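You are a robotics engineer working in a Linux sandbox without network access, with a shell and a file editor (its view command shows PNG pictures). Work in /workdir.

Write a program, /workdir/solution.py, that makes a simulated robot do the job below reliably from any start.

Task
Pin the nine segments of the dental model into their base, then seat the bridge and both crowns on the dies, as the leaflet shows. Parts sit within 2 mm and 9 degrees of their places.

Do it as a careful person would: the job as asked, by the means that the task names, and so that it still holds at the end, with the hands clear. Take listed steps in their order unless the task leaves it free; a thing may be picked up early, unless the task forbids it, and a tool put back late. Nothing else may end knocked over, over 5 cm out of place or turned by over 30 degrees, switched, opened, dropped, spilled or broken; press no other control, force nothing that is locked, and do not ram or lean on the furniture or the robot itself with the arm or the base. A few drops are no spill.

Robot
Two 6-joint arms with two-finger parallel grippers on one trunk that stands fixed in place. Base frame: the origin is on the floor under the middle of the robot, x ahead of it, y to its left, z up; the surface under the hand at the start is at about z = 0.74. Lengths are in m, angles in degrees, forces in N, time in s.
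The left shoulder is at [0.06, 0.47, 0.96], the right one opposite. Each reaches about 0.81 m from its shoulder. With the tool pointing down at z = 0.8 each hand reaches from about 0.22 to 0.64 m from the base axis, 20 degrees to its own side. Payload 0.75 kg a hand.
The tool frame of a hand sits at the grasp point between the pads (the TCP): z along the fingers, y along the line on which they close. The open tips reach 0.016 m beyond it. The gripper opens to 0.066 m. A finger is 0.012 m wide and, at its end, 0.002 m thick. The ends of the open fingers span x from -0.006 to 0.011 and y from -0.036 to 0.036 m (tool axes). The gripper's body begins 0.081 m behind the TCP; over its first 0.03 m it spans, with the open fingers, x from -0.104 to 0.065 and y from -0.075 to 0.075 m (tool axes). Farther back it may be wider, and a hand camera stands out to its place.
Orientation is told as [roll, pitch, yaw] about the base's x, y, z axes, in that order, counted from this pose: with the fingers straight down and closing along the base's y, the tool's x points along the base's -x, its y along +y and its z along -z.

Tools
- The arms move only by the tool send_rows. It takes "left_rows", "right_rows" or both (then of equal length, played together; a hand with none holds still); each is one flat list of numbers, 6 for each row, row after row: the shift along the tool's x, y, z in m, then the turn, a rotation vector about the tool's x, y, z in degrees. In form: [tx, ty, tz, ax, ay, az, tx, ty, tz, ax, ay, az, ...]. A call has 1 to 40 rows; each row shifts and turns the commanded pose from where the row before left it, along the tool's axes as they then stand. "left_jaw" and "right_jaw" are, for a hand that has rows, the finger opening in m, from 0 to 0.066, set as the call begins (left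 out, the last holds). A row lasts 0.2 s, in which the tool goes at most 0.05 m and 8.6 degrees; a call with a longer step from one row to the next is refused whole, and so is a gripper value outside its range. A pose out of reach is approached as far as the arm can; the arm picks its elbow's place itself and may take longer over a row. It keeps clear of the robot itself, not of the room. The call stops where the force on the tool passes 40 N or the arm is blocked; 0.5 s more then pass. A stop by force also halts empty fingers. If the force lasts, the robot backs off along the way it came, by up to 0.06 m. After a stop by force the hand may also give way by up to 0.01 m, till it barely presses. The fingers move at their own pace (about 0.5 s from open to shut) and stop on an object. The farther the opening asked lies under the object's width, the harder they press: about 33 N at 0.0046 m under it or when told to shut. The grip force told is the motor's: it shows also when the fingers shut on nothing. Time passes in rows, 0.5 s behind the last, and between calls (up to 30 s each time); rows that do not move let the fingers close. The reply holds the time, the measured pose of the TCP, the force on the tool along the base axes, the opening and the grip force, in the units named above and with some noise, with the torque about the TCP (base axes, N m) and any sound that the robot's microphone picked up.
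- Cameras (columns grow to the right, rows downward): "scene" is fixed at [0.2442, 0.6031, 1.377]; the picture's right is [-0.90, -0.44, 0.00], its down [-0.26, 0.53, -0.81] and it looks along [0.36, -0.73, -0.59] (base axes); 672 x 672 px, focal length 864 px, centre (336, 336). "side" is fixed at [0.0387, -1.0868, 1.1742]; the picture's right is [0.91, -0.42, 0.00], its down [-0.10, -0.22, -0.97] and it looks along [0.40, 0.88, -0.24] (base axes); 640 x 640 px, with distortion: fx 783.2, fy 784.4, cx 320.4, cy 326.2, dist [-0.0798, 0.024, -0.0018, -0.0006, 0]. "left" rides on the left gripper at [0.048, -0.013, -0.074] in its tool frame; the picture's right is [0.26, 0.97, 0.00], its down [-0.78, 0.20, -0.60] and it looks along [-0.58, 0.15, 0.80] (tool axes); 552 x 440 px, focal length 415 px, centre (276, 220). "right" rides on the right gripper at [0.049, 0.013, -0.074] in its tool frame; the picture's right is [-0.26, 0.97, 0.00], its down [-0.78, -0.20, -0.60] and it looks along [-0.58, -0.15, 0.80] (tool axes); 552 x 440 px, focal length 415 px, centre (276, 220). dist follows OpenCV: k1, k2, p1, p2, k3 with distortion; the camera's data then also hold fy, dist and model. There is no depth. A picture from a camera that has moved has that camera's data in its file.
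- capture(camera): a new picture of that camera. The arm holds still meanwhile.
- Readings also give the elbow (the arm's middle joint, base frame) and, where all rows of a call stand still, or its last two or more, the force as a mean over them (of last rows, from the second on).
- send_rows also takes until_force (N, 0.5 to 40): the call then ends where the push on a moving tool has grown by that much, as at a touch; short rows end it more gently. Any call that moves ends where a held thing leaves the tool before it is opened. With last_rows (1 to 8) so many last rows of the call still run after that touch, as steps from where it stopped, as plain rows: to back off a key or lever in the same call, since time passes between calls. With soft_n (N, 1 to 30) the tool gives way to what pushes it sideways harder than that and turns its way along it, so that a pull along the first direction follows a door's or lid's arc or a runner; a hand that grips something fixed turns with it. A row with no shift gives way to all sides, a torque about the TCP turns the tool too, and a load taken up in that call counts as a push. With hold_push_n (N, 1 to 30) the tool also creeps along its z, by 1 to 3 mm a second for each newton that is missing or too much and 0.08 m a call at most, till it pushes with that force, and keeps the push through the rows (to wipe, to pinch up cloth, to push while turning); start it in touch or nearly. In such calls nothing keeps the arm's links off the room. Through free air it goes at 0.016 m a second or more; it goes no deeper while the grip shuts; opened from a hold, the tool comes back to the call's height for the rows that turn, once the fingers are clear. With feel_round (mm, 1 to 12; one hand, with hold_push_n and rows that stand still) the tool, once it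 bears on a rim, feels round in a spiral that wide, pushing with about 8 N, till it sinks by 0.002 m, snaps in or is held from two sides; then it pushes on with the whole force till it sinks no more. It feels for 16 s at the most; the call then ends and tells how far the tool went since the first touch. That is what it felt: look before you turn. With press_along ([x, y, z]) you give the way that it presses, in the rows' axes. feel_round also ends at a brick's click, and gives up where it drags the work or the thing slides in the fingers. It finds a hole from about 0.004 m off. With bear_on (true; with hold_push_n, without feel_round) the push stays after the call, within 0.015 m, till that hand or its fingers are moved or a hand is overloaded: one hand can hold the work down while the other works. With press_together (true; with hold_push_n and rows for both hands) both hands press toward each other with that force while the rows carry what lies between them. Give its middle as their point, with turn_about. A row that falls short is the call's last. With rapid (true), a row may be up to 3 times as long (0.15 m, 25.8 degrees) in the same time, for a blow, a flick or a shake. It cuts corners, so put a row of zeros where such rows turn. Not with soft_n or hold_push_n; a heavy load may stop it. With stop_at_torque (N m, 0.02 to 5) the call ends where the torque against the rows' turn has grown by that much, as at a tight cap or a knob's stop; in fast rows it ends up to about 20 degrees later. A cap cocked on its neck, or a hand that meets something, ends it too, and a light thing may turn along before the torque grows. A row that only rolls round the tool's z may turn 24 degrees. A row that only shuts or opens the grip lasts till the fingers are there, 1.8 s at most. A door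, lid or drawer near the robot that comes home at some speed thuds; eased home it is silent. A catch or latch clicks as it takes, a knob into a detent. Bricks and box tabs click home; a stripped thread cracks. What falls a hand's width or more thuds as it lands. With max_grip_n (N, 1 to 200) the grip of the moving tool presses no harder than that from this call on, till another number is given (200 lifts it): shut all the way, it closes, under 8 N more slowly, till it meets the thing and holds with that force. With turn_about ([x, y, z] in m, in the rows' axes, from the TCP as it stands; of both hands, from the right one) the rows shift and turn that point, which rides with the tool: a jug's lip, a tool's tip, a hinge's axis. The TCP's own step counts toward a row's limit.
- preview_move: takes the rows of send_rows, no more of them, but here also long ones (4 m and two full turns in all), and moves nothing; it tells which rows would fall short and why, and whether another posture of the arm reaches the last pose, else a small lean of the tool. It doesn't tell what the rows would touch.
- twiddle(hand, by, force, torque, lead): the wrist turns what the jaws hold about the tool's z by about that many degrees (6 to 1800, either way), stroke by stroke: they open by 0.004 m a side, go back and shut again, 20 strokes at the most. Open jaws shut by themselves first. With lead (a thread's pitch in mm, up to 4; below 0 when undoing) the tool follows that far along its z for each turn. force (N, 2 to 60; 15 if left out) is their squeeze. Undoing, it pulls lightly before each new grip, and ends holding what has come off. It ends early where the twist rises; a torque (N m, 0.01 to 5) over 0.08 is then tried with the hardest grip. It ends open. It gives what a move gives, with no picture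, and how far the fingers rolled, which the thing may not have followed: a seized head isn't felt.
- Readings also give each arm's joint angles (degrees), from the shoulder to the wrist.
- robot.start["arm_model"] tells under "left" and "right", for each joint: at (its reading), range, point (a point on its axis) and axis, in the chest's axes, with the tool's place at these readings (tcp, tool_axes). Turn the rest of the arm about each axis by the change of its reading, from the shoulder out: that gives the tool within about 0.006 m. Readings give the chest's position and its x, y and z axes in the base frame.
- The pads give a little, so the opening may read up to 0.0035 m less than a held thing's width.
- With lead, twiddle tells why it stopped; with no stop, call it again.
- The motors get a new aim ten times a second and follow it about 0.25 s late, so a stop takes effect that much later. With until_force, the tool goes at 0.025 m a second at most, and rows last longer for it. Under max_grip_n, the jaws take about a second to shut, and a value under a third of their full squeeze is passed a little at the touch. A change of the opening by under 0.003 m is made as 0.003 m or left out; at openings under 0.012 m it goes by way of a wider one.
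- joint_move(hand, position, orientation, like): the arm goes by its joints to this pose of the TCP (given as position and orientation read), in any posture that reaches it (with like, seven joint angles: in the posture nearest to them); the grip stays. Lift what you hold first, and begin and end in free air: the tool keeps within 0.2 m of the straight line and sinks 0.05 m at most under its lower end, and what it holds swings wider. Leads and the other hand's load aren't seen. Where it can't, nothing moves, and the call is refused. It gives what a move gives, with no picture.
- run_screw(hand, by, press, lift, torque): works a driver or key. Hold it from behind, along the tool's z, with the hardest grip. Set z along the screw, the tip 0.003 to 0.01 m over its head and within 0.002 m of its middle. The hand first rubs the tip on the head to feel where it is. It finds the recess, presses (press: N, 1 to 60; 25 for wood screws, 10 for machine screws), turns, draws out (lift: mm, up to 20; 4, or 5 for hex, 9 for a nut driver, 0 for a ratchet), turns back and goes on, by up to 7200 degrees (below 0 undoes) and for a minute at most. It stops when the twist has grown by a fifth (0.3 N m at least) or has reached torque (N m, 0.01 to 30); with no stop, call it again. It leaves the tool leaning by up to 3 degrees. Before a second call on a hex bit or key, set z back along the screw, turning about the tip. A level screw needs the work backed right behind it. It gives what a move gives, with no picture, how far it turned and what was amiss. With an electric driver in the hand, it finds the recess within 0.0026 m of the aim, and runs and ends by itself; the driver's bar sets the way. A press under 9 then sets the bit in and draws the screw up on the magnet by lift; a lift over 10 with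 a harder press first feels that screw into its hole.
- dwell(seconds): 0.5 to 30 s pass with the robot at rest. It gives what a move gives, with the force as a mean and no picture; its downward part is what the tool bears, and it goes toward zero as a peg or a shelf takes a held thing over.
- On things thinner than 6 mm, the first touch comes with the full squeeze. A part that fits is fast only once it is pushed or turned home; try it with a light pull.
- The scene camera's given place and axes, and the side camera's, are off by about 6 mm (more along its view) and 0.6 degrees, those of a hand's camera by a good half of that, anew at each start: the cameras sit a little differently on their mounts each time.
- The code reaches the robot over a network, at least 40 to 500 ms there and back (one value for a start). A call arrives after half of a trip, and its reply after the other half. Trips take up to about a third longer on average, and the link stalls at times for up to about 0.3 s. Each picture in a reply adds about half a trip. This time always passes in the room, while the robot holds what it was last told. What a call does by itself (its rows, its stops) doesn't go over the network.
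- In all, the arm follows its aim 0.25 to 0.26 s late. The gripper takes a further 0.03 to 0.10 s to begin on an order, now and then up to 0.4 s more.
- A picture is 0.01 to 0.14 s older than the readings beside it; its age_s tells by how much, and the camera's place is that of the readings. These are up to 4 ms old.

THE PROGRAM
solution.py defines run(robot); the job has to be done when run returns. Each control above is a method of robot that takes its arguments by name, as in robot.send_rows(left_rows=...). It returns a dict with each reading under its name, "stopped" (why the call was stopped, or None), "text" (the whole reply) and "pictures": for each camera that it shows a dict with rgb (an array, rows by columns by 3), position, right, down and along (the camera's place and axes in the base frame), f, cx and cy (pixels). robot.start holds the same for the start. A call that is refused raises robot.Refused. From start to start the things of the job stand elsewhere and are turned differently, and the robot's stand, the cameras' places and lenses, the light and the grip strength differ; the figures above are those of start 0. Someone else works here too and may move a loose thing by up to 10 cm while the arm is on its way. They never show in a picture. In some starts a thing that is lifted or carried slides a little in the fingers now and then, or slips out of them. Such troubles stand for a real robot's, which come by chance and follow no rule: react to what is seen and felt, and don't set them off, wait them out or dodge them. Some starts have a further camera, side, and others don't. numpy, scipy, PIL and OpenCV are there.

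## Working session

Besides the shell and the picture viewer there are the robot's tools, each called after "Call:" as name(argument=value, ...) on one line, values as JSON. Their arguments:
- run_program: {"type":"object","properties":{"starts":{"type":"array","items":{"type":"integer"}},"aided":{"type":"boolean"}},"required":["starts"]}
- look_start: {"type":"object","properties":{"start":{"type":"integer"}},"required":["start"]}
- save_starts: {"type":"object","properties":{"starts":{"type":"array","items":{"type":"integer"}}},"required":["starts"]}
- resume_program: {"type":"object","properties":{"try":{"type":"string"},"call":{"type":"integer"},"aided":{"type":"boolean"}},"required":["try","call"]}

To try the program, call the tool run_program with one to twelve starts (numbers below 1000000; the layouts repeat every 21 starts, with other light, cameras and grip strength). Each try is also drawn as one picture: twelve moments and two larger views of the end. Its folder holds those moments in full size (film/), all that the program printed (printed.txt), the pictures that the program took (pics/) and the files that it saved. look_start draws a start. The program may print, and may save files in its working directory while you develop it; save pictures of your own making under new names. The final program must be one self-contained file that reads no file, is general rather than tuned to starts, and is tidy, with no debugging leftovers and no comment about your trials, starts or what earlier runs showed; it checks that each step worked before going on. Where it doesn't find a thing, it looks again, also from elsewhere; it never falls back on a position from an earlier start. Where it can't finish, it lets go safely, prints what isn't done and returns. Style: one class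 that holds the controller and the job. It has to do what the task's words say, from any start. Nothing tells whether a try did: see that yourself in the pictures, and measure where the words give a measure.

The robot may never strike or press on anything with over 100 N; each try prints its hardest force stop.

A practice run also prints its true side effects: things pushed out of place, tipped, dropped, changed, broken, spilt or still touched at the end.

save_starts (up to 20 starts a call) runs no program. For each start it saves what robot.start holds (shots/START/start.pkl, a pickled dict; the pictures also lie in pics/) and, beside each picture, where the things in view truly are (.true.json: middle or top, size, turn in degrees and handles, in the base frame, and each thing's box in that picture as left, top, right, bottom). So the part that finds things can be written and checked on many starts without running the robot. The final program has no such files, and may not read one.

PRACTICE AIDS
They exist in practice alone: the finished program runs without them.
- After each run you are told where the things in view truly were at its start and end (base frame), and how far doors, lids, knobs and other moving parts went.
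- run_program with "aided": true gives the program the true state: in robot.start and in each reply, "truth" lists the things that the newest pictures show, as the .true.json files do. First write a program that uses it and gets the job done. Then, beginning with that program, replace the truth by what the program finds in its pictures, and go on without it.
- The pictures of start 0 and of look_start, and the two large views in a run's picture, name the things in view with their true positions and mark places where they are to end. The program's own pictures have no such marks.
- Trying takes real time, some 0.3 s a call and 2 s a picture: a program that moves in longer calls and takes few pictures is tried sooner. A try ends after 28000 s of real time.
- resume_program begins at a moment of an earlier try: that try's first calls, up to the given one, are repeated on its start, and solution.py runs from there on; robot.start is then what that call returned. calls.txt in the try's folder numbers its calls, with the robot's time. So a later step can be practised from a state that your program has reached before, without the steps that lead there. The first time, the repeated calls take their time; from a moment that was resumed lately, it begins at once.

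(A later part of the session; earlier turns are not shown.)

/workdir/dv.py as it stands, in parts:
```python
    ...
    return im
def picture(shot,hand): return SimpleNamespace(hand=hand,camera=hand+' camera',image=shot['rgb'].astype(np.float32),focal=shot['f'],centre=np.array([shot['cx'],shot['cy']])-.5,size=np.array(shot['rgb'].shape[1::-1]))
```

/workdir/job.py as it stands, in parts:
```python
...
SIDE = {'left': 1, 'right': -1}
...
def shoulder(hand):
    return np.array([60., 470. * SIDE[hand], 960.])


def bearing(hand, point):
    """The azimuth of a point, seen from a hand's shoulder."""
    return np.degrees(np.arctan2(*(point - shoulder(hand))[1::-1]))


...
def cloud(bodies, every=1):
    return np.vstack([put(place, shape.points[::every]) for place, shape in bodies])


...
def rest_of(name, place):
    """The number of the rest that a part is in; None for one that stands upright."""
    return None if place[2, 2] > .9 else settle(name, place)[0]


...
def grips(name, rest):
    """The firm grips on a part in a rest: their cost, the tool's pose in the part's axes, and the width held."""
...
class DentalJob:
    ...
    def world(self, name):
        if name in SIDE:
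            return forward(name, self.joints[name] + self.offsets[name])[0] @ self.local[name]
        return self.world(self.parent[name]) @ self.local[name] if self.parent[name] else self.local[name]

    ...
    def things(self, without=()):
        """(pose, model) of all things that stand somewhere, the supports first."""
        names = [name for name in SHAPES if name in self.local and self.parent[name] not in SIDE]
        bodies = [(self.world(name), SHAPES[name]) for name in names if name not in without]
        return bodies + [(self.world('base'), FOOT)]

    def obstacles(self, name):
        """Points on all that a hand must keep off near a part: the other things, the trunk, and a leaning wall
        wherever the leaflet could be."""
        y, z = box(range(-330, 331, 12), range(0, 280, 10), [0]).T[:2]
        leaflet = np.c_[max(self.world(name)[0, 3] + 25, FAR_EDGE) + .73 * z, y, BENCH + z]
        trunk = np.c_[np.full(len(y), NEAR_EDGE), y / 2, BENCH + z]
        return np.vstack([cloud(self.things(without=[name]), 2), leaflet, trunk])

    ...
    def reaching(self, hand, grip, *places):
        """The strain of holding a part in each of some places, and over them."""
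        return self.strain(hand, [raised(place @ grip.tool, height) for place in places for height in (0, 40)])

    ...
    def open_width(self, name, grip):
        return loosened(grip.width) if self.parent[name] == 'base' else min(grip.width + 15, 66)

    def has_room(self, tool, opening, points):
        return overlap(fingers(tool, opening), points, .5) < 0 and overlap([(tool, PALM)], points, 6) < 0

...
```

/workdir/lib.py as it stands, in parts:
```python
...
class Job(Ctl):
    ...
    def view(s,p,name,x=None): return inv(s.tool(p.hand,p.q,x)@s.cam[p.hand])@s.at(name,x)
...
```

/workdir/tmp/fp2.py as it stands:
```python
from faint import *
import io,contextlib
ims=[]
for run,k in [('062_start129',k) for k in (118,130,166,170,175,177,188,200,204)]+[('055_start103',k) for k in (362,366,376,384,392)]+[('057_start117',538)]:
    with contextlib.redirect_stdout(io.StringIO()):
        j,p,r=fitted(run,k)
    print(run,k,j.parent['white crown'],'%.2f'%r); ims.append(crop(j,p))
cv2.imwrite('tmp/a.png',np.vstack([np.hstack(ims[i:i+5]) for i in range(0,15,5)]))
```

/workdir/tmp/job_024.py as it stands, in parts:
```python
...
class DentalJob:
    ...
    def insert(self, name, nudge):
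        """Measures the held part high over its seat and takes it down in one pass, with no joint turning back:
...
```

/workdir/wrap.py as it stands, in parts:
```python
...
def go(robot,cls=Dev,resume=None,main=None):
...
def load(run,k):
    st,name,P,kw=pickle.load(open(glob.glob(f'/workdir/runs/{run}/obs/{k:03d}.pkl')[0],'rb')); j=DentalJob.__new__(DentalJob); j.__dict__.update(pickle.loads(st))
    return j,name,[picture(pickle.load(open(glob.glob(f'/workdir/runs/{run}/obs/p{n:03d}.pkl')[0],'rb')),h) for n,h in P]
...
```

```bash
cd /workdir && sed -i "s/^def picture(shot,hand): return SimpleNamespace(hand=hand,/def picture(shot,hand): return SimpleNamespace(least_outline=20,hand=hand,/" dv.py && timeout 550 python tmp/fp2.py 2>&1 | tail -34; cat solution.py
```

```text
062_start129 118 right 0.56
062_start129 130 right 0.75
062_start129 166 None 0.00
062_start129 170 None 0.44
062_start129 175 None 0.56
062_start129 177 None 0.55
062_start129 188 None 0.73
062_start129 200 None 0.69
062_start129 204 None 0.50
055_start103 362 None 0.68
055_start103 366 None 0.45
055_start103 376 None 0.75
055_start103 384 None 0.51
055_start103 392 None 0.62
057_start117 538 None 0.64
import sys; sys.path.insert(0,'/workdir')
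from wrap import *
def run(robot): go(robot,Twister)
```

Call:
run_program(starts=[129,128,131,135,136,137], aided=true)

```text
start 129: the program ran to its end; ended at 680 s after 689 calls; force stops 0; side effects: none; picture: runs/063_start129/film.png
truly, at the start (base frame, m): front teeth segment middle [0.44, 0.126, 0.768], turned -118.0 degrees; canine segment middle [0.416, 0.086, 0.768], turned -118.0 degrees; premolar segment middle [0.401, -0.168, 0.768], turned -71.0 degrees; blue die middle [0.437, -0.272, 0.767], turned -71.0 degrees; green die middle [0.4, 0.056, 0.767], turned -118.0 degrees; purple die middle [0.413, -0.202, 0.767], turned -71.0 degrees; bare ridge segment middle [0.448, -0.303, 0.763], turned -71.0 degrees; red die middle [0.461, 0.171, 0.767], turned -118.0 degrees; back molar segment middle [0.425, -0.236, 0.767], turned -71.0 degrees; gold crown middle [0.604, -0.192, 0.75], turned -106.0 degrees; white crown middle [0.58, -0.279, 0.75], turned -106.0 degrees; silver bridge middle [0.592, -0.236, 0.75], turned -16.0 degrees; die stand middle [0.43, 0.113, 0.751], turned -118.0 degrees; die stand middle [0.425, -0.236, 0.751], turned -71.0 degrees; mixing tile middle [0.592, -0.235, 0.743], turned -106.0 degrees
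truly, at the end (base frame, m): front teeth segment middle [0.44, 0.126, 0.768], turned -118.0 degrees; canine segment middle [0.416, 0.086, 0.768], turned -118.0 degrees; premolar segment middle [0.533, -0.009, 0.79], turned -157.0 degrees; blue die middle [0.546, -0.005, 0.789], turned -167.0 degrees; green die middle [0.558, -0.003, 0.789], turned -176.0 degrees; purple die middle [0.413, -0.202, 0.767], turned -71.0 degrees; bare ridge segment middle [0.448, -0.303, 0.763], turned -71.0 degrees; red die middle [0.461, 0.171, 0.767], turned -118.0 degrees; back molar segment middle [0.425, -0.236, 0.767], turned -71.0 degrees; gold crown middle [0.546, -0.005, 0.803], turned -164.0 degrees; white crown middle [0.557, -0.003, 0.803], turned -175.0 degrees; silver bridge middle [0.592, -0.236, 0.75], turned -16.0 degrees; die stand middle [0.43, 0.113, 0.751], turned -118.0 degrees; leaflet middle [0.779, -0.056, 0.873], turned -93.0 degrees; mixing tile middle [0.592, -0.235, 0.743], turned -106.0 degrees; die stand middle [0.425, -0.236, 0.751], turned -71.0 degrees
done 5 cpu 99

start 128: the program ran to its end; ended at 562 s after 546 calls; force stops 0; side effects: none; picture: runs/063_start128/film.png
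truly, at the start (base frame, m): front teeth segment middle [0.546, 0.183, 0.768], turned -96.0 degrees; canine segment middle [0.538, 0.137, 0.768], turned -96.0 degrees; premolar segment middle [0.443, -0.173, 0.768], turned -86.0 degrees; blue die middle [0.452, -0.283, 0.767], turned -86.0 degrees; green die middle [0.534, 0.103, 0.767], turned -96.0 degrees; purple die middle [0.446, -0.209, 0.767], turned -86.0 degrees; bare ridge segment middle [0.454, -0.316, 0.763], turned -86.0 degrees; red die middle [0.548, 0.232, 0.767], turned -96.0 degrees; back molar segment middle [0.449, -0.245, 0.767], turned -86.0 degrees; gold crown middle [0.544, -0.187, 0.75], turned -98.0 degrees; white crown middle [0.533, -0.276, 0.75], turned -98.0 degrees; silver bridge middle [0.539, -0.232, 0.75], turned -8.0 degrees; die stand middle [0.449, -0.245, 0.751], turned -86.0 degrees; mixing tile middle [0.538, -0.232, 0.743], turned -98.0 degrees; die stand middle [0.541, 0.167, 0.751], turned -96.0 degrees
truly, at the end (base frame, m): front teeth segment middle [0.546, 0.183, 0.768], turned -96.0 degrees; canine segment middle [0.538, 0.137, 0.768], turned -96.0 degrees; premolar segment middle [0.533, -0.009, 0.79], turned -158.0 degrees; blue die middle [0.546, -0.005, 0.789], turned -168.0 degrees; green die middle [0.558, -0.003, 0.789], turned -176.0 degrees; purple die middle [0.446, -0.209, 0.767], turned -86.0 degrees; bare ridge segment middle [0.454, -0.316, 0.763], turned -86.0 degrees; red die middle [0.548, 0.232, 0.767], turned -96.0 degrees; back molar segment middle [0.448, -0.245, 0.767], turned -86.0 degrees; gold crown middle [0.546, -0.005, 0.803], turned -168.0 degrees; white crown middle [0.558, -0.003, 0.803], turned -176.0 degrees; silver bridge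 middle [0.539, -0.232, 0.75], turned -8.0 degrees; die stand middle [0.541, 0.167, 0.751], turned -96.0 degrees; leaflet middle [0.71, 0.125, 0.873], turned -91.0 degrees; mixing tile middle [0.538, -0.232, 0.743], turned -98.0 degrees; die stand middle [0.449, -0.245, 0.751], turned -86.0 degrees
done 5 cpu 64

start 131: the program ran to its end; ended at 664 s after 590 calls; force stops 0; side effects: none; picture: runs/063_start131/film.png
truly, at the start (base frame, m): front teeth segment middle [0.399, 0.18, 0.768], turned -53.0 degrees; canine segment middle [0.425, 0.142, 0.768], turned -53.0 degrees; premolar segment middle [0.378, -0.136, 0.768], turned -81.0 degrees; blue die middle [0.396, -0.244, 0.767], turned -81.0 degrees; green die middle [0.445, 0.114, 0.767], turned -53.0 degrees; purple die middle [0.384, -0.171, 0.767], turned -81.0 degrees; bare ridge segment middle [0.401, -0.277, 0.763], turned -81.0 degrees; red die middle [0.367, 0.217, 0.767], turned -53.0 degrees; back molar segment middle [0.39, -0.207, 0.767], turned -81.0 degrees; gold crown middle [0.533, -0.115, 0.75], turned -124.0 degrees; white crown middle [0.483, -0.19, 0.75], turned -124.0 degrees; silver bridge middle [0.508, -0.153, 0.75], turned -34.0 degrees; die stand middle [0.39, -0.207, 0.751], turned -81.0 degrees; die stand middle [0.406, 0.166, 0.751], turned -53.0 degrees; mixing tile middle [0.508, -0.153, 0.743], turned -124.0 degrees
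truly, at the end (base frame, m): front teeth segment middle [0.399, 0.18, 0.768], turned -53.0 degrees; canine segment middle [0.425, 0.142, 0.768], turned -53.0 degrees; premolar segment middle [0.533, -0.009, 0.79], turned -158.0 degrees; blue die middle [0.546, -0.005, 0.789], turned -168.0 degrees; green die middle [0.558, -0.003, 0.789], turned -176.0 degrees; purple die middle [0.384, -0.171, 0.767], turned -81.0 degrees; bare ridge segment middle [0.401, -0.277, 0.763], turned -81.0 degrees; red die middle [0.367, 0.217, 0.767], turned -53.0 degrees; back molar segment middle [0.39, -0.207, 0.767], turned -81.0 degrees; gold crown middle [0.546, -0.005, 0.803], turned -170.0 degrees; white crown middle [0.557, -0.003, 0.803], turned -173.0 degrees; silver bridge middle [0.508, -0.153, 0.75], turned -34.0 degrees; mixing tile middle [0.508, -0.153, 0.743], turned -124.0 degrees; die stand middle [0.406, 0.166, 0.751], turned -53.0 degrees; die stand middle [0.39, -0.207, 0.751], turned -81.0 degrees; leaflet middle [0.774, -0.03, 0.873], turned -82.0 degrees
done 5 cpu 81

start 135: the program ran to its end; ended at 612 s after 613 calls; force stops 0; side effects: none; picture: runs/063_start135/film.png
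truly, at the start (base frame, m): front teeth segment middle [0.444, 0.137, 0.768], turned -55.0 degrees; canine segment middle [0.468, 0.097, 0.768], turned -55.0 degrees; premolar segment middle [0.393, -0.132, 0.768], turned -66.0 degrees; blue die middle [0.437, -0.232, 0.767], turned -66.0 degrees; green die middle [0.488, 0.069, 0.767], turned -55.0 degrees; purple die middle [0.407, -0.164, 0.767], turned -66.0 degrees; bare ridge segment middle [0.45, -0.263, 0.763], turned -66.0 degrees; red die middle [0.414, 0.175, 0.767], turned -55.0 degrees; back molar segment middle [0.422, -0.197, 0.767], turned -66.0 degrees; gold crown middle [0.596, -0.22, 0.75], turned -100.0 degrees; white crown middle [0.58, -0.308, 0.75], turned -100.0 degrees; silver bridge middle [0.589, -0.264, 0.75], turned -10.0 degrees; die stand middle [0.451, 0.122, 0.751], turned -55.0 degrees; die stand middle [0.422, -0.197, 0.751], turned -66.0 degrees; mixing tile middle [0.588, -0.264, 0.743], turned -100.0 degrees
truly, at the end (base frame, m): front teeth segment middle [0.444, 0.137, 0.768], turned -55.0 degrees; canine segment middle [0.468, 0.097, 0.768], turned -55.0 degrees; premolar segment middle [0.533, -0.009, 0.79], turned -157.0 degrees; blue die middle [0.546, -0.005, 0.789], turned -168.0 degrees; green die middle [0.558, -0.003, 0.789], turned -176.0 degrees; purple die middle [0.406, -0.165, 0.767], turned -66.0 degrees; bare ridge segment middle [0.45, -0.263, 0.763], turned -66.0 degrees; red die middle [0.414, 0.175, 0.767], turned -55.0 degrees; back molar segment middle [0.421, -0.198, 0.767], turned -66.0 degrees; gold crown middle [0.546, -0.005, 0.803], turned -166.0 degrees; white crown middle [0.557, -0.003, 0.803], turned -179.0 degrees; silver bridge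 middle [0.589, -0.264, 0.75], turned -10.0 degrees; die stand middle [0.451, 0.122, 0.751], turned -55.0 degrees; leaflet middle [0.781, -0.105, 0.873], turned -100.0 degrees; die stand middle [0.421, -0.198, 0.751], turned -66.0 degrees; mixing tile middle [0.588, -0.264, 0.743], turned -100.0 degrees
done 5 cpu 79

start 136: the program ran to its end; ended at 585 s after 512 calls; force stops 0; side effects: none; picture: runs/063_start136/film.png
truly, at the start (base frame, m): front teeth segment middle [0.464, 0.138, 0.768], turned -102.0 degrees; canine segment middle [0.451, 0.093, 0.768], turned -102.0 degrees; premolar segment middle [0.498, -0.162, 0.768], turned -118.0 degrees; blue die middle [0.447, -0.259, 0.767], turned -118.0 degrees; green die middle [0.443, 0.059, 0.767], turned -102.0 degrees; purple die middle [0.481, -0.193, 0.767], turned -118.0 degrees; bare ridge segment middle [0.431, -0.288, 0.763], turned -118.0 degrees; red die middle [0.471, 0.186, 0.767], turned -102.0 degrees; back molar segment middle [0.464, -0.225, 0.767], turned -118.0 degrees; gold crown middle [0.593, -0.207, 0.75], turned -84.0 degrees; white crown middle [0.602, -0.297, 0.75], turned -84.0 degrees; silver bridge middle [0.599, -0.252, 0.75], turned 6.0 degrees; die stand middle [0.457, 0.123, 0.751], turned -102.0 degrees; die stand middle [0.465, -0.225, 0.751], turned -118.0 degrees; mixing tile middle [0.598, -0.252, 0.743], turned -84.0 degrees
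truly, at the end (base frame, m): front teeth segment middle [0.464, 0.138, 0.768], turned -102.0 degrees; canine segment middle [0.451, 0.093, 0.768], turned -102.0 degrees; premolar segment middle [0.533, -0.009, 0.79], turned -157.0 degrees; blue die middle [0.546, -0.004, 0.789], turned -168.0 degrees; green die middle [0.559, -0.003, 0.789], turned -176.0 degrees; purple die middle [0.481, -0.193, 0.767], turned -118.0 degrees; bare ridge segment middle [0.43, -0.288, 0.763], turned -118.0 degrees; red die middle [0.471, 0.186, 0.767], turned -102.0 degrees; back molar segment middle [0.464, -0.225, 0.767], turned -118.0 degrees; gold crown middle [0.546, -0.004, 0.803], turned -174.0 degrees; white crown middle [0.558, -0.003, 0.803], turned -175.0 degrees; silver bridge middle [0.578, -0.251, 0.75], turned -14.0 degrees; die stand middle [0.457, 0.123, 0.751], turned -102.0 degrees; leaflet middle [0.769, -0.104, 0.873], turned -86.0 degrees; die stand middle [0.464, -0.225, 0.751], turned -118.0 degrees; mixing tile middle [0.577, -0.251, 0.743], turned -104.0 degrees
done 5 cpu 63

start 137: the program ran to its end; ended at 938 s after 811 calls; force stops 0; side effects: none; picture: runs/063_start137/film.png
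truly, at the start (base frame, m): front teeth segment middle [0.536, 0.199, 0.768], turned -53.0 degrees; canine segment middle [0.561, 0.16, 0.768], turned -53.0 degrees; premolar segment middle [0.417, -0.104, 0.768], turned -85.0 degrees; blue die middle [0.426, -0.213, 0.767], turned -85.0 degrees; green die middle [0.582, 0.133, 0.767], turned -53.0 degrees; purple die middle [0.42, -0.139, 0.767], turned -85.0 degrees; bare ridge segment middle [0.429, -0.246, 0.763], turned -85.0 degrees; red die middle [0.504, 0.237, 0.767], turned -53.0 degrees; back molar segment middle [0.423, -0.175, 0.767], turned -85.0 degrees; gold crown middle [0.513, -0.133, 0.75], turned -66.0 degrees; white crown middle [0.55, -0.215, 0.75], turned -66.0 degrees; silver bridge middle [0.532, -0.174, 0.75], turned 24.0 degrees; die stand middle [0.423, -0.175, 0.751], turned -85.0 degrees; mixing tile middle [0.531, -0.174, 0.743], turned -66.0 degrees; die stand middle [0.543, 0.185, 0.751], turned -53.0 degrees
truly, at the end (base frame, m): front teeth segment middle [0.518, 0.222, 0.768], turned -73.0 degrees; canine segment middle [0.529, 0.176, 0.768], turned -73.0 degrees; premolar segment middle [0.533, -0.009, 0.79], turned -157.0 degrees; blue die middle [0.546, -0.004, 0.789], turned -168.0 degrees; green die middle [0.559, -0.003, 0.789], turned -176.0 degrees; purple die middle [0.42, -0.139, 0.767], turned -85.0 degrees; bare ridge segment middle [0.429, -0.246, 0.763], turned -85.0 degrees; red die middle [0.501, 0.268, 0.767], turned -73.0 degrees; back molar segment middle [0.423, -0.175, 0.767], turned -85.0 degrees; gold crown middle [0.546, -0.004, 0.803], turned -169.0 degrees; white crown middle [0.558, -0.003, 0.803], turned -176.0 degrees; silver bridge middle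 [0.532, -0.174, 0.75], turned 24.0 degrees; mixing tile middle [0.531, -0.174, 0.743], turned -66.0 degrees; die stand middle [0.423, -0.175, 0.751], turned -85.0 degrees; die stand middle [0.52, 0.206, 0.751], turned -73.0 degrees; leaflet middle [0.773, 0.103, 0.873], turned -79.0 degrees
done 5 cpu 137
```

```bash
cd /workdir; for s in 129 128 131 135 136 137; do echo "--- $s"; sed -n '/^== gold/,$p' runs/063_start$s/full.txt | grep -E "twist|cusps|true|Trying|SEATED|laying|##|pressing" | tr '\n' '|' | sed 's/  */ /g; s/\(\.[0-9][0-9]\)[0-9]*/\1/g' | cut -c1-1900; echo; done
```

```text
--- 129
 c397 true 172.0 belief -169| cusps -21 0.92 -0.07| SEATED gold crown [0. 0.09 0.02] [ 0.38 0.74 -21.71]| c406 true 172.0 belief 171| cusps 1 0.87 0.86| SEATED gold crown [ 0.21 0.31 -0.06] [ -1.33 0. -21.21]| c407 true 172.0 belief 171| cusps 2 0.76 0.74| c465 true 172.0 belief 168| cusps 4 0.88 0.83| c471 true -169.0 belief -169| cusps 0 0.85 0.85| c484 true -168.0 belief -169| cusps 0 0.86 0.86| c492 true -168.0 belief -168| cusps 0 0.88 0.88| c500 true -168.0 belief -168| cusps 0 0.94 0.94| SEATED gold crown [0.06 0.27 0. ] [-0.62 0.05 0.11]|## end gold crown 500 (array([546., -5., 803.]), -168.0)| ## twist white crown is_seated 23| c603 true 162.0 belief -175| cusps -25 0.48 -0.06| SEATED white crown [ 0.37 0.32 -0.07] [ -1.07 0.85 -24.52]| c613 true 162.0 belief 160| cusps 4 0.74 0.70| SEATED white crown [ 0.47 0.41 -0.17] [ -0.83 0.47 -20.53]| c614 true 162.0 belief 164| cusps 2 0.80 0.79|Trying again: the white crown is not where it was.| c633 true 162.0 belief 163| cusps 1 0.79 0.78| SEATED white crown [ 0.46 0.15 -0.07] [ -1.35 0.37 -20.76]| c634 true 162.0 belief 163| cusps 0 0.67 0.67| c654 true 163.0 belief 163| cusps 1 0.72 0.72| c660 true -175.0 belief -176| cusps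 1 0.82 0.82| c673 true -175.0 belief -176| cusps 1 0.82 0.82| c681 true -175.0 belief -176| cusps 1 0.85 0.85| c689 true -175.0 belief -176| cusps 1 0.94 0.94| SEATED white crown [-0.16 -0.11 -0.17] [-0.24 0.24 0.15]|## end white crown 689 (array([557., -3., 803.]), -175.0)|

--- 128
 c357 true -96.0 belief -70| cusps -26 0.71 0.02| c367 true -167.0 belief -167| cusps 2 0.45 0.44| c379 true -167.0 belief -167| cusps 1 0.44 0.43| c387 true -168.0 belief -167| cusps 3 0.40 0.38| c390 true -168.0 belief -167| cusps 3 0.41 0.39| c398 true -168.0 belief -168| cusps 2 0.87 0.84| SEATED gold crown [-0.32 0.19 0.01] [-0.29 -0.21 -0.16]|## end gold crown 398 (array([547., -5., 803.]), -168.0)| ## twist white crown is_seated -24| c482 true -150.0 belief -175| cusps 26 0.49 0.00| SEATED white crown [-0.32 -0.19 0.03] [ 1.08 -0.76 25.95]| c491 true -150.0 belief -149| cusps 0 0.79 0.79| SEATED white crown [-0.22 -0.04 -0.38] [ 0.3 -0.25 26.04]| c492 true -150.0 belief -149| cusps -1 0.68 0.68| c520 true -150.0 belief -149| cusps -2 0.30 0.29| c525 true -176.0 belief -175| cusps 1 0.26 0.26| c534 true -176.0 belief -175| cusps 0 0.38 0.38| c538 true -176.0 belief -175| cusps 1 0.24 0.24| c546 true -176.0 belief -175| cusps -1 0.41 0.39| SEATED white crown [-0.49 -0.03 -0.1 ] [-0.04 0.11 -0.03]|## end white crown 546 (array([558., -3., 803.]), -176.0)|

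--- 131
 c408 true 174.0 belief -168| cusps -18 0.91 0.00| SEATED gold crown [ 0.16 -0.39 0.09] [ 0.91 0.93 -18.15]| c417 true 174.0 belief 174| cusps 1 0.82 0.81| SEATED gold crown [ 0.39 -0.18 -0.02] [ 0.18 0.77 -18.23]| c418 true 174.0 belief 174| cusps -1 0.85 0.85| c442 true 174.0 belief 174| cusps 4 0.70 0.66| c447 true -171.0 belief -168| cusps -3 0.81 0.76| c457 true -171.0 belief -167| cusps -3 0.84 0.78| c465 true -171.0 belief -168| cusps -3 0.85 0.79| c468 true -171.0 belief -167| cusps -4 0.80 0.71| c476 true -171.0 belief -171| cusps 0 0.94 0.94| SEATED gold crown [ 0.06 0.22 -0.18] [ 0.39 0.8 -3.27]|## end gold crown 476 (array([546., -5., 803.]), -171.0)| ## twist white crown aim -18| c525 true -158.0 belief -176| cusps 16 0.19 -0.15| c535 true -158.0 belief -175| cusps 15 0.40 -0.10| c538 true -158.0 belief -160| cusps -1 0.18 0.18| c541 true -158.0 belief -160| cusps -1 0.15 0.15| c545 true -158.0 belief -160| cusps 1 0.42 0.40| c554 true -173.0 belief -175| cusps -1 0.50 0.50| c574 true -173.0 belief -175| cusps -2 0.46 0.44| c577 true -174.0 belief -176| cusps -3 0.49 0.47| c585 true -173.0 belief -176| cusps hidden 0.71 0.0| c590 true -173.0 belief -175| cusps 1 0.90 0.90| SEATED white crown [ 0.34 0.19 -0.06] [ 0.33 0.54 -0.12]|## end white crown 590 (array([557., -3., 803.]), -173.0)|

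--- 135
 c381 true -145.0 belief -168| cusps 21 0.88 -0.05| SEATED gold crown [0.22 0.04 0.11] [ 1.22 0.49 21.67]| c390 true -145.0 belief -147| cusps 0 0.81 0.81| SEATED gold crown [ 0.43 0.23 -0.11] [ 0.24 0.22 21.82]| c391 true -145.0 belief -147| cusps 2 0.80 0.76| c411 true -146.0 belief -147| cusps 0 0.67 0.67| c416 true -168.0 belief -168| cusps 1 0.73 0.72| c424 true -168.0 belief -169| cusps -1 0.76 0.76| c429 true -168.0 belief -169| cusps -1 0.78 0.77| c432 true -168.0 belief -168| cusps -1 0.74 0.73| c440 true -166.0 belief -168| cusps 1 0.88 0.86| SEATED gold crown [0.34 0.31 0.04] [0.37 0.5 0.38]|## end gold crown 440 (array([546., -5., 803.]), -166.0)| ## twist white crown is_seated 15| c546 true 172.0 belief -176| cusps -12 0.81 0.19| SEATED white crown [ 0.2 -0.11 -0.11] [ -0.14 0.08 -12.24]| c554 true 172.0 belief 172| cusps 0 0.62 0.62| SEATED white crown [ 0.81 -0.17 -0.22] [ -0.57 0.65 -12.17]| c555 true 172.0 belief 172| cusps 0 0.75 0.75| c581 true 171.0 belief 173| cusps -1 0.60 0.60| c586 true -178.0 belief -177| cusps -1 0.71 0.70| c594 true -178.0 belief -177| cusps 0 0.76 0.76| c602 true -177.0 belief -176| cusps -1 0.79 0.79| c605 true -177.0 belief -176| cusps -1 0.78 0.78| c613 true -179.0 belief -176| cusps -4 0.90 0.74| SEATED white crown [-0.12 -0.1 -0.04] [ 0.3 0.19 -3.64]|## end white crown 613 (array([557., -3., 803.]), -179.0)|

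--- 136
 ## turning tile 286| ## moved 300 white crown (array([ 604., -297., 750.]), -85.0) -> [ 594. -297. 750.] -90.0 0| ## moved 300 silver bridge (array([ 601., -252., 750.]), 5.0) -> [ 595. -252. 750.] 0.0 0| ## moved 300 tile (array([ 600., -252., 743.]), -85.0) -> [ 594. -252. 743.] -90.0 0| ## moved 301 white crown (array([ 594., -297., 750.]), -90.0) -> [ 585. -296. 750.] -94.0 0| ## moved 301 silver bridge (array([ 595., -252., 750.]), 0.0) -> [ 589. -251. 750.] -4.0 0| ## moved 301 tile (array([ 594., -252., 743.]), -90.0) -> [ 589. -251. 743.] -94.0 0| ## moved 302 white crown (array([ 585., -296., 750.]), -94.0) -> [ 576. -295. 750.] -99.0 0| ## moved 302 silver bridge (array([ 589., -251., 750.]), -4.0) -> [ 584. -251. 750.] -9.0 0| ## moved 302 tile (array([ 589., -251., 743.]), -94.0) -> [ 583. -251. 743.] -99.0 0| ## moved 303 white crown (array([ 576., -295., 750.]), -99.0) -> [ 566. -295. 750.] -104.0 0| ## moved 303 silver bridge (array([ 584., -251., 750.]), -9.0) -> [ 578. -251. 750.] -14.0 0| ## moved 303 tile (array([ 583., -251., 743.]), -99.0) -> [ 577. -251. 743.] -104.0 0| c367 true 167.0 belief -168| cusps -20 0.52 -0.00| c372 true 167.0 belief 173| cusps -2 0.65 0.63| c381 true -173.0 belief -168| cusps 0 0.51 0.51| c393 true -174.0 belief -168| cusps -1 0.62 0.62| c396 true -174.0 belief -168| cusps -1 0.61 0.60| c404 true -174.0 belief -168| cusps hidden 0.68 0.0| c411 true -174.0 belief -168| cusps -5 0.77 0.66| SEATED gold crown [-0.23 -0.26 0.07] [ 0.23 0.02 -5.17]|## end gold crown 411 (array([546., -4., 803.]), -174.0)| ## twist white crown aim -25| c467 true -151.0 belief -176| cusps 23 0.76 -0.11| c482 true -175.0 belief -176| cusps -3 0.26 0.24| c486 true -174.0 belief -176| cusps -2 0.23 0.23| c496 true -174.0 belief -176| cusps -2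 0.27 0.26| c504 true -175.0 belief -176| cusps -3 0.24 0.22| c512 true -175.0 belief -175| cusps -1 0.79 

--- 137
 c548 true -139.0 belief -168| cusps 29 0.92 -0.14| SEATED gold crown [-0.22 -0.04 -0.04] [ 0.03 0.43 28.8 ]| c557 true -139.0 belief -139| cusps -2 0.85 0.83| SEATED gold crown [-0.17 0.07 -0.17] [-0.09 -0.21 28.71]| c558 true -139.0 belief -139| cusps -1 0.86 0.85| c583 true -140.0 belief -139| cusps 0 0.73 0.73| c589 true -168.0 belief -168| cusps -1 0.84 0.83| c597 true -169.0 belief -168| cusps -1 0.80 0.79| c609 true -168.0 belief -168| cusps -1 0.81 0.79| c612 true -168.0 belief -167| cusps -2 0.80 0.78| c620 true -168.0 belief -168| cusps -1 0.88 0.88| SEATED gold crown [ 0.35 -0.51 0.09] [-0. -0.66 0.28]|## end gold crown 620 (array([546., -5., 803.]), -168.0)| ## twist white crown is_seated -17| c688 true -140.0 belief -176| cusps 37 0.73 0.00| SEATED white crown [ 0.02 -0.03 -0.1 ] [-0.92 -0.11 36.67]| c713 true -140.0 belief -139| cusps 1 0.59 0.58| SEATED white crown [-0.12 -0.01 -0.31] [ 0.4 0.43 36.66]| c714 true -140.0 belief -139| cusps 0 0.71 0.71| c754 true -140.0 belief -139| cusps 8 0.57 0.52| c760 true 175.0 belief -175| cusps -8 0.65 0.53| c769 true -177.0 belief -176| cusps 0 0.74 0.74| c781 true -177.0 belief -176| cusps 0 0.83 0.83| c785 true -177.0 belief -176| cusps -1 0.75 0.75| c794 true -177.0 belief -175| cusps 0 0.79 0.79| c798 true -177.0 belief -176| cusps -1 0.84 0.84| c806 true -176.0 belief -176| cusps hidden 0.68 0.0| c811 true -176.0 belief -176| cusps -1 0.78 0.78| SEATED white crown [-0.42 0.21 -0.24] [-0.37 0.38 -0.25]|## end white crown 811 (array([558., -3., 803.]), -176.0)|
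```

```bash
cd /workdir && cp job.py tmp/job_063.py && cat > solution.py <<'E'
import sys; sys.path.insert(0,'/workdir')
from wrap import *
class M(Mover): chance={'sil':1,'gol':1,'whi':1}
def run(robot): go(robot,M)
E
```

```text
(no output)
```

Call:
run_program(starts=[123,138,139,140,141,142], aided=true)

```text
start 123: the program ran to its end; ended at 2204 s after 1586 calls; force stops 0; side effects: none; picture: runs/064_start123/film.png
truly, at the start (base frame, m): front teeth segment middle [0.502, 0.168, 0.768], turned -108.0 degrees; canine segment middle [0.484, 0.125, 0.768], turned -108.0 degrees; premolar segment middle [0.409, -0.156, 0.768], turned -61.0 degrees; blue die middle [0.462, -0.252, 0.767], turned -61.0 degrees; green die middle [0.474, 0.092, 0.767], turned -108.0 degrees; purple die middle [0.426, -0.187, 0.767], turned -61.0 degrees; bare ridge segment middle [0.478, -0.281, 0.763], turned -61.0 degrees; red die middle [0.514, 0.216, 0.767], turned -108.0 degrees; back molar segment middle [0.444, -0.219, 0.767], turned -61.0 degrees; gold crown middle [0.623, -0.175, 0.75], turned -106.0 degrees; white crown middle [0.598, -0.262, 0.75], turned -106.0 degrees; silver bridge middle [0.611, -0.219, 0.75], turned -16.0 degrees; die stand middle [0.444, -0.219, 0.751], turned -61.0 degrees; die stand middle [0.494, 0.154, 0.751], turned -108.0 degrees; mixing tile middle [0.611, -0.219, 0.743], turned -106.0 degrees
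truly, at the end (base frame, m): front teeth segment middle [0.502, 0.168, 0.768], turned -108.0 degrees; canine segment middle [0.484, 0.125, 0.768], turned -108.0 degrees; premolar segment middle [0.409, -0.156, 0.768], turned -61.0 degrees; blue die middle [0.662, 0.179, 0.745], turned -169.0 degrees; green die middle [0.558, -0.003, 0.789], turned -176.0 degrees; purple die middle [0.53, -0.05, 0.789], turned -27.0 degrees; bare ridge segment middle [0.478, -0.281, 0.763], turned -61.0 degrees; red die middle [0.546, -0.055, 0.789], turned -12.0 degrees; back molar segment middle [0.444, -0.219, 0.767], turned -61.0 degrees; gold crown middle [0.453, -0.416, 0.744], turned 74.0 degrees; white crown middle [0.557, -0.003, 0.803], turned -178.0 degrees; silver bridge middle [0.539, -0.053, 0.803], turned -18.0 degrees; die stand middle [0.494, 0.154, 0.751], turned -108.0 degrees; leaflet middle [0.802, 0.07, 0.873], turned -81.0 degrees; die stand middle [0.444, -0.219, 0.751], turned -61.0 degrees; mixing tile middle [0.611, -0.219, 0.743], turned -106.0 degrees
done 5 cpu 589

start 138: the program ran to its end; ended at 1662 s after 1148 calls; force stops 0; side effects: none; picture: runs/064_start138/film.png
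truly, at the start (base frame, m): front teeth segment middle [0.505, 0.204, 0.768], turned -78.0 degrees; canine segment middle [0.511, 0.158, 0.768], turned -78.0 degrees; premolar segment middle [0.446, -0.112, 0.768], turned -66.0 degrees; blue die middle [0.49, -0.212, 0.767], turned -66.0 degrees; green die middle [0.518, 0.124, 0.767], turned -78.0 degrees; purple die middle [0.461, -0.144, 0.767], turned -66.0 degrees; bare ridge segment middle [0.504, -0.243, 0.763], turned -66.0 degrees; red die middle [0.491, 0.251, 0.767], turned -78.0 degrees; back molar segment middle [0.475, -0.177, 0.767], turned -66.0 degrees; gold crown middle [0.606, -0.195, 0.75], turned -107.0 degrees; white crown middle [0.58, -0.282, 0.75], turned -107.0 degrees; silver bridge middle [0.593, -0.239, 0.75], turned -17.0 degrees; die stand middle [0.475, -0.177, 0.751], turned -66.0 degrees; die stand middle [0.505, 0.188, 0.751], turned -78.0 degrees; mixing tile middle [0.593, -0.238, 0.743], turned -107.0 degrees
truly, at the end (base frame, m): front teeth segment middle [0.505, 0.204, 0.768], turned -78.0 degrees; canine segment middle [0.511, 0.158, 0.768], turned -78.0 degrees; premolar segment middle [0.446, -0.112, 0.768], turned -67.0 degrees; blue die middle [0.546, -0.005, 0.789], turned -168.0 degrees; green die middle [0.558, -0.003, 0.789], turned -176.0 degrees; purple die middle [0.53, -0.05, 0.789], turned -28.0 degrees; bare ridge segment middle [0.503, -0.243, 0.763], turned -67.0 degrees; red die middle [0.546, -0.056, 0.789], turned -11.0 degrees; back molar segment middle [0.475, -0.178, 0.767], turned -67.0 degrees; gold crown middle [0.546, -0.005, 0.803], turned -170.0 degrees; white crown middle [0.558, -0.003, 0.803], turned -177.0 degrees; silver bridge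 middle [0.538, -0.053, 0.803], turned -19.0 degrees; die stand middle [0.505, 0.188, 0.751], turned -78.0 degrees; die stand middle [0.475, -0.177, 0.751], turned -67.0 degrees; leaflet middle [0.792, -0.084, 0.873], turned -103.0 degrees; mixing tile middle [0.593, -0.238, 0.743], turned -107.0 degrees
done 7 cpu 584

start 139: the program ran to its end; ended at 949 s after 826 calls; force stops 0; side effects: none; picture: runs/064_start139/film.png
truly, at the start (base frame, m): front teeth segment middle [0.515, 0.139, 0.768], turned -90.0 degrees; canine segment middle [0.512, 0.093, 0.768], turned -90.0 degrees; premolar segment middle [0.394, -0.165, 0.768], turned -77.0 degrees; blue die middle [0.418, -0.272, 0.767], turned -77.0 degrees; green die middle [0.512, 0.058, 0.767], turned -90.0 degrees; purple die middle [0.402, -0.2, 0.767], turned -77.0 degrees; bare ridge segment middle [0.426, -0.305, 0.763], turned -77.0 degrees; red die middle [0.511, 0.188, 0.767], turned -90.0 degrees; back molar segment middle [0.41, -0.235, 0.767], turned -77.0 degrees; gold crown middle [0.506, -0.199, 0.75], turned -70.0 degrees; white crown middle [0.537, -0.283, 0.75], turned -70.0 degrees; silver bridge middle [0.522, -0.241, 0.75], turned 20.0 degrees; die stand middle [0.41, -0.235, 0.751], turned -77.0 degrees; die stand middle [0.512, 0.123, 0.751], turned -90.0 degrees; mixing tile middle [0.521, -0.241, 0.743], turned -70.0 degrees; leaflet middle [0.725, 0.111, 0.873], turned -94.0 degrees
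truly, at the end (base frame, m): front teeth segment middle [0.515, 0.139, 0.768], turned -90.0 degrees; canine segment middle [0.512, 0.093, 0.768], turned -90.0 degrees; premolar segment middle [0.394, -0.165, 0.768], turned -77.0 degrees; blue die middle [0.546, -0.005, 0.789], turned -168.0 degrees; green die middle [0.559, -0.002, 0.789], turned -176.0 degrees; purple die middle [0.53, -0.05, 0.789], turned -27.0 degrees; bare ridge segment middle [0.426, -0.305, 0.763], turned -77.0 degrees; red die middle [0.546, -0.056, 0.789], turned -12.0 degrees; back molar segment middle [0.41, -0.235, 0.767], turned -77.0 degrees; gold crown middle [0.546, -0.005, 0.803], turned -174.0 degrees; white crown middle [0.558, -0.002, 0.803], turned -174.0 degrees; silver bridge middle [0.538, -0.053, 0.803], turned -19.0 degrees; die stand middle [0.512, 0.123, 0.751], turned -90.0 degrees; leaflet middle [0.725, 0.111, 0.873], turned -94.0 degrees; mixing tile middle [0.521, -0.241, 0.743], turned -70.0 degrees; die stand middle [0.41, -0.235, 0.751], turned -77.0 degrees
done 7 cpu 246

start 140: the program ran to its end; ended at 1628 s after 1014 calls; force stops 0; side effects: none; picture: runs/064_start140/film.png
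truly, at the start (base frame, m): front teeth segment middle [0.433, 0.151, 0.768], turned -85.0 degrees; canine segment middle [0.434, 0.105, 0.768], turned -85.0 degrees; premolar segment middle [0.452, -0.143, 0.768], turned -63.0 degrees; blue die middle [0.502, -0.24, 0.767], turned -63.0 degrees; green die middle [0.437, 0.07, 0.767], turned -85.0 degrees; purple die middle [0.468, -0.175, 0.767], turned -63.0 degrees; bare ridge segment middle [0.518, -0.27, 0.763], turned -63.0 degrees; red die middle [0.425, 0.2, 0.767], turned -85.0 degrees; back molar segment middle [0.485, -0.207, 0.767], turned -63.0 degrees; gold crown middle [0.596, -0.201, 0.75], turned -78.0 degrees; white crown middle [0.614, -0.289, 0.75], turned -78.0 degrees; silver bridge middle [0.606, -0.244, 0.75], turned 12.0 degrees; die stand middle [0.431, 0.135, 0.751], turned -85.0 degrees; die stand middle [0.485, -0.206, 0.751], turned -63.0 degrees; mixing tile middle [0.605, -0.245, 0.743], turned -78.0 degrees; leaflet middle [0.768, 0.02, 0.873], turned -86.0 degrees
truly, at the end (base frame, m): front teeth segment middle [0.433, 0.151, 0.768], turned -85.0 degrees; canine segment middle [0.434, 0.105, 0.768], turned -85.0 degrees; premolar segment middle [0.452, -0.143, 0.768], turned -63.0 degrees; blue die middle [0.546, -0.004, 0.789], turned -168.0 degrees; green die middle [0.558, -0.003, 0.789], turned -176.0 degrees; purple die middle [0.53, -0.05, 0.789], turned -27.0 degrees; bare ridge segment middle [0.518, -0.27, 0.763], turned -63.0 degrees; red die middle [0.546, -0.056, 0.789], turned -12.0 degrees; back molar segment middle [0.485, -0.207, 0.767], turned -63.0 degrees; gold crown middle [0.546, -0.004, 0.803], turned -170.0 degrees; white crown middle [0.557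, -0.003, 0.803], turned -177.0 degrees; silver bridge middle [0.539, -0.053, 0.803], turned -19.0 degrees; die stand middle [0.485, -0.206, 0.751], turned -63.0 degrees; die stand middle [0.431, 0.135, 0.751], turned -85.0 degrees; mixing tile middle [0.606, -0.245, 0.743], turned -78.0 degrees; leaflet middle [0.768, 0.02, 0.873], turned -86.0 degrees
done 7 cpu 401

start 141: the program ran to its end; ended at 917 s after 847 calls; force stops 0; side effects: none; picture: runs/064_start141/film.png
truly, at the start (base frame, m): front teeth segment middle [0.401, 0.116, 0.768], turned -70.0 degrees; canine segment middle [0.415, 0.071, 0.768], turned -70.0 degrees; premolar segment middle [0.419, -0.118, 0.768], turned -122.0 degrees; blue die middle [0.36, -0.211, 0.767], turned -122.0 degrees; green die middle [0.427, 0.039, 0.767], turned -70.0 degrees; purple die middle [0.4, -0.148, 0.767], turned -122.0 degrees; bare ridge segment middle [0.342, -0.239, 0.763], turned -122.0 degrees; red die middle [0.381, 0.16, 0.767], turned -70.0 degrees; back molar segment middle [0.38, -0.179, 0.767], turned -122.0 degrees; gold crown middle [0.532, -0.189, 0.75], turned -91.0 degrees; white crown middle [0.53, -0.279, 0.75], turned -91.0 degrees; silver bridge middle [0.532, -0.234, 0.75], turned -1.0 degrees; die stand middle [0.404, 0.1, 0.751], turned -70.0 degrees; die stand middle [0.38, -0.179, 0.751], turned -122.0 degrees; mixing tile middle [0.531, -0.234, 0.743], turned -91.0 degrees; leaflet middle [0.753, 0.108, 0.873], turned -78.0 degrees
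truly, at the end (base frame, m): front teeth segment middle [0.401, 0.116, 0.768], turned -70.0 degrees; canine segment middle [0.415, 0.071, 0.768], turned -70.0 degrees; premolar segment middle [0.419, -0.118, 0.768], turned -122.0 degrees; blue die middle [0.546, -0.005, 0.789], turned -168.0 degrees; green die middle [0.558, -0.003, 0.789], turned -176.0 degrees; purple die middle [0.53, -0.05, 0.789], turned -27.0 degrees; bare ridge segment middle [0.342, -0.239, 0.763], turned -122.0 degrees; red die middle [0.546, -0.055, 0.789], turned -12.0 degrees; back molar segment middle [0.38, -0.179, 0.767], turned -122.0 degrees; gold crown middle [0.546, -0.005, 0.803], turned -171.0 degrees; white crown middle [0.557, -0.003, 0.803], turned -174.0 degrees; silver bridge middle [0.539, -0.053, 0.803], turned -18.0 degrees; leaflet middle [0.753, 0.108, 0.873], turned -78.0 degrees; die stand middle [0.404, 0.1, 0.751], turned -70.0 degrees; mixing tile middle [0.531, -0.234, 0.743], turned -91.0 degrees; die stand middle [0.38, -0.179, 0.751], turned -122.0 degrees
done 7 cpu 245

start 142: the program ran to its end; ended at 990 s after 880 calls; force stops 0; side effects: none; picture: runs/064_start142/film.png
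truly, at the start (base frame, m): front teeth segment middle [0.399, 0.176, 0.768], turned -77.0 degrees; canine segment middle [0.407, 0.129, 0.768], turned -77.0 degrees; premolar segment middle [0.455, -0.173, 0.768], turned -73.0 degrees; blue die middle [0.487, -0.277, 0.767], turned -73.0 degrees; green die middle [0.414, 0.096, 0.767], turned -77.0 degrees; purple die middle [0.466, -0.207, 0.767], turned -73.0 degrees; bare ridge segment middle [0.497, -0.309, 0.763], turned -73.0 degrees; red die middle [0.385, 0.222, 0.767], turned -77.0 degrees; back molar segment middle [0.476, -0.241, 0.767], turned -73.0 degrees; gold crown middle [0.639, -0.211, 0.75], turned -125.0 degrees; white crown middle [0.587, -0.284, 0.75], turned -125.0 degrees; silver bridge middle [0.614, -0.248, 0.75], turned -35.0 degrees; die stand middle [0.4, 0.159, 0.751], turned -77.0 degrees; die stand middle [0.476, -0.241, 0.751], turned -73.0 degrees; mixing tile middle [0.613, -0.247, 0.743], turned -125.0 degrees
truly, at the end (base frame, m): front teeth segment middle [0.399, 0.176, 0.768], turned -77.0 degrees; canine segment middle [0.407, 0.129, 0.768], turned -77.0 degrees; premolar segment middle [0.455, -0.172, 0.768], turned -73.0 degrees; blue die middle [0.546, -0.005, 0.789], turned -168.0 degrees; green die middle [0.558, -0.003, 0.789], turned -176.0 degrees; purple die middle [0.53, -0.05, 0.789], turned -27.0 degrees; bare ridge segment middle [0.497, -0.309, 0.763], turned -73.0 degrees; red die middle [0.546, -0.056, 0.789], turned -12.0 degrees; back molar segment middle [0.476, -0.241, 0.767], turned -73.0 degrees; gold crown middle [0.546, -0.005, 0.803], turned -169.0 degrees; white crown middle [0.557, -0.003, 0.803], turned -176.0 degrees; silver bridge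 middle [0.539, -0.053, 0.803], turned -19.0 degrees; die stand middle [0.4, 0.159, 0.751], turned -77.0 degrees; leaflet middle [0.8, 0.095, 0.873], turned -87.0 degrees; die stand middle [0.476, -0.241, 0.751], turned -73.0 degrees; mixing tile middle [0.613, -0.247, 0.743], turned -125.0 degrees
done 7 cpu 236
```

```bash
cd /workdir
sed -n '/^== blue/,/^== red/p' runs/064_start123/full.txt | grep -vE "^    m[0-9]|^  o[0-9]+ " | sed 's/  */ /g; s/\(\.[0-9][0-9]\)[0-9]*/\1/g' | cut -c1-200 | head -90
```

```text
== blue call 115 t 122.9
 shown blue 0.81/85
 cost 1.51
 plan right 1.51 None 6.40 [np.float64(153.0), np.float64(36.0)] [np.float64(46.0), np.float64(35.0)]
 shown blue 0.98/123
 shown blue 0.94/131
 shown blue 0.90/132
 grip miss [ 0.27 -0.33 1.29]
 shown blue 0.90/129
 grip miss [ 0.41 0.15 -0.12]
 width 5.7 6.40 0
 carry 1.50 inf
 !! 159 joint_move {'stopped': 'stopped (right hand): the held thing left the tool; the commanded pose is now the measured one', 'stopped (right hand)': 'the held thing left the tool; the commanded po
Trying again: a move was stopped (stopped (right hand): the held thing left the tool; the commanded pose is now the measured one).
 shown blue 0.00/87
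 shown blue 0.00/88
 shown blue 0.01/90
 ## searching blue die 188
 odd [650. 172. 745.] 0.00
 odd [640. 350. 745.] 0.00
 odd [ 642. -608. 745.] 0.00
 odd [ 622. -506. 745.] 0.00
 odd [ 408. -372. 745.] 0.00
Trying again: the blue die is nowhere to be seen.
 shown blue 0.00/89
 shown blue 0.00/85
 shown blue 0.03/87
 ## searching blue die 293
 odd [650. 174. 745.] 0.09
 tried c370 60 12s [(np.int64(0), np.float64(38.5)), (np.int64(0), np.float64(38.0)), (np.int64(0), np.float64(37.9)), (np.int64(3), np.float64(30.8))] [665. 169. 745.] true (array([662., 179., 745.])
 tried c377 8 2s [(np.int64(0), np.float64(29.0)), (np.int64(0), np.float64(28.8)), (np.int64(1), np.float64(19.3)), (np.int64(1), np.float64(18.1))] [666. 170. 745.] true (array([662., 179., 745.]), 
Trying again: there is no way to hold the blue die.
 tried c387 60 12s [(np.int64(3), np.float64(51.4)), (np.int64(0), np.float64(48.0)), (np.int64(0), np.float64(47.6)), (np.int64(3), np.float64(47.1))] [664. 169. 747.] true (array([662., 179., 745.])
 tried c394 8 2s [(np.int64(0), np.float64(25.2)), (np.int64(0), np.float64(25.1)), (np.int64(1), np.float64(15.6)), (np.int64(1), np.float64(14.4))] [666. 170. 745.] true (array([662., 179., 745.]), 
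Trying again: there is no way to hold the blue die.
 tried c404 60 11s [(np.int64(0), np.float64(57.6)), (np.int64(0), np.float64(56.6)), (np.int64(0), np.float64(56.5)), (np.int64(3), np.float64(51.9))] [665. 170. 745.] true (array([662., 179., 745.])
 tried c411 8 1s [(np.int64(0), np.float64(24.0)), (np.int64(0), np.float64(23.5)), (np.int64(1), np.float64(14.6)), (np.int64(1), np.float64(12.8))] [666. 170. 745.] true (array([662., 179., 745.]), 
Trying again: there is no way to hold the blue die.
 tried c420 60 13s [(np.int64(0), np.float64(38.8)), (np.int64(0), np.float64(38.0)), (np.int64(0), np.float64(35.7)), (np.int64(1), np.float64(22.6))] [665. 171. 745.] true (array([662., 179., 745.])
 tried c427 8 2s [(np.int64(0), np.float64(45.2)), (np.int64(0), np.float64(44.9)), (np.int64(3), np.float64(23.7)), (np.int64(1), np.float64(23.3))] [666. 169. 745.] true (array([662., 179., 745.]), 
Trying again: there is no way to hold the blue die.
## FAILED the blue die could not be fitted
## gave up blue die the blue die could not be fitted
## end blue die 433 (array([662., 179., 745.]), -169.0)
== red call 433 t 541.4
```

```bash
cd /workdir && cat > tmp/h.py <<'E'
from wrap import *
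import io,contextlib
run='064_start123'
ks=[int(os.path.basename(f)[:3]) for f in sorted(glob.glob(f'runs/{run}/obs/[0-9]*.pkl')) if pickle.load(open(f,'rb'))[2][0][0] in (377,394)]
print(ks)
j,name,P=load(run,ks[0]); print(name,j.parent[name]); S=j.world(name); print(S.round(2),rest_of(name,S))
pts=j.obstacles(name); real=cloud(j.things(without=[name]),2)
G=grips(name,rest_of(name,S)); print(len(G))
for h in SIDE:
  print(h,bearing(h,S[:3,3]),np.linalg.norm((S[:3,3]-shoulder(h))[:2]))
  R=[(g.cost+j.reaching(h,g,S),g) for g in G]; R=sorted([r for r in R if r[0]<99],key=lambda r:r[0])
  for c,g in R[:10]:
    T=S@g.tool; print(' %.1f az %.0f tilt %.0f'%(c,np.degrees(np.arctan2(T[1,2],T[0,2])),np.degrees(np.arccos(-T[2,2]))),j.has_room(T,j.open_width(name,g),pts),j.has_room(T,j.open_width(name,g),real))
print(sorted({(round(np.degrees(np.arctan2(*(S@g.tool)[1::-1,2]))/15)*15) for g in G if (S@g.tool)[2,2]>-.9}))
cv2.imwrite('tmp/a.png',P[0].image[::-1,::-1,::-1])
E
python tmp/h.py
```

```text
[55, 56]
blue die None
[[ -0.05  -0.98   0.21 663.97]
 [ -0.04  -0.21  -0.98 177.33]
 [  1.    -0.06  -0.03 745.65]
 [  0.     0.     0.     1.  ]] 0
76
left -25.85365453862408 671.1405697405758
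right 46.98490979154791 885.3337110302275
[-75, 105, 120][ WARN:0@2.724] global loadsave.cpp:1063 imwrite_ Unsupported depth image for selected encoder is fallbacked to CV_8U.
```

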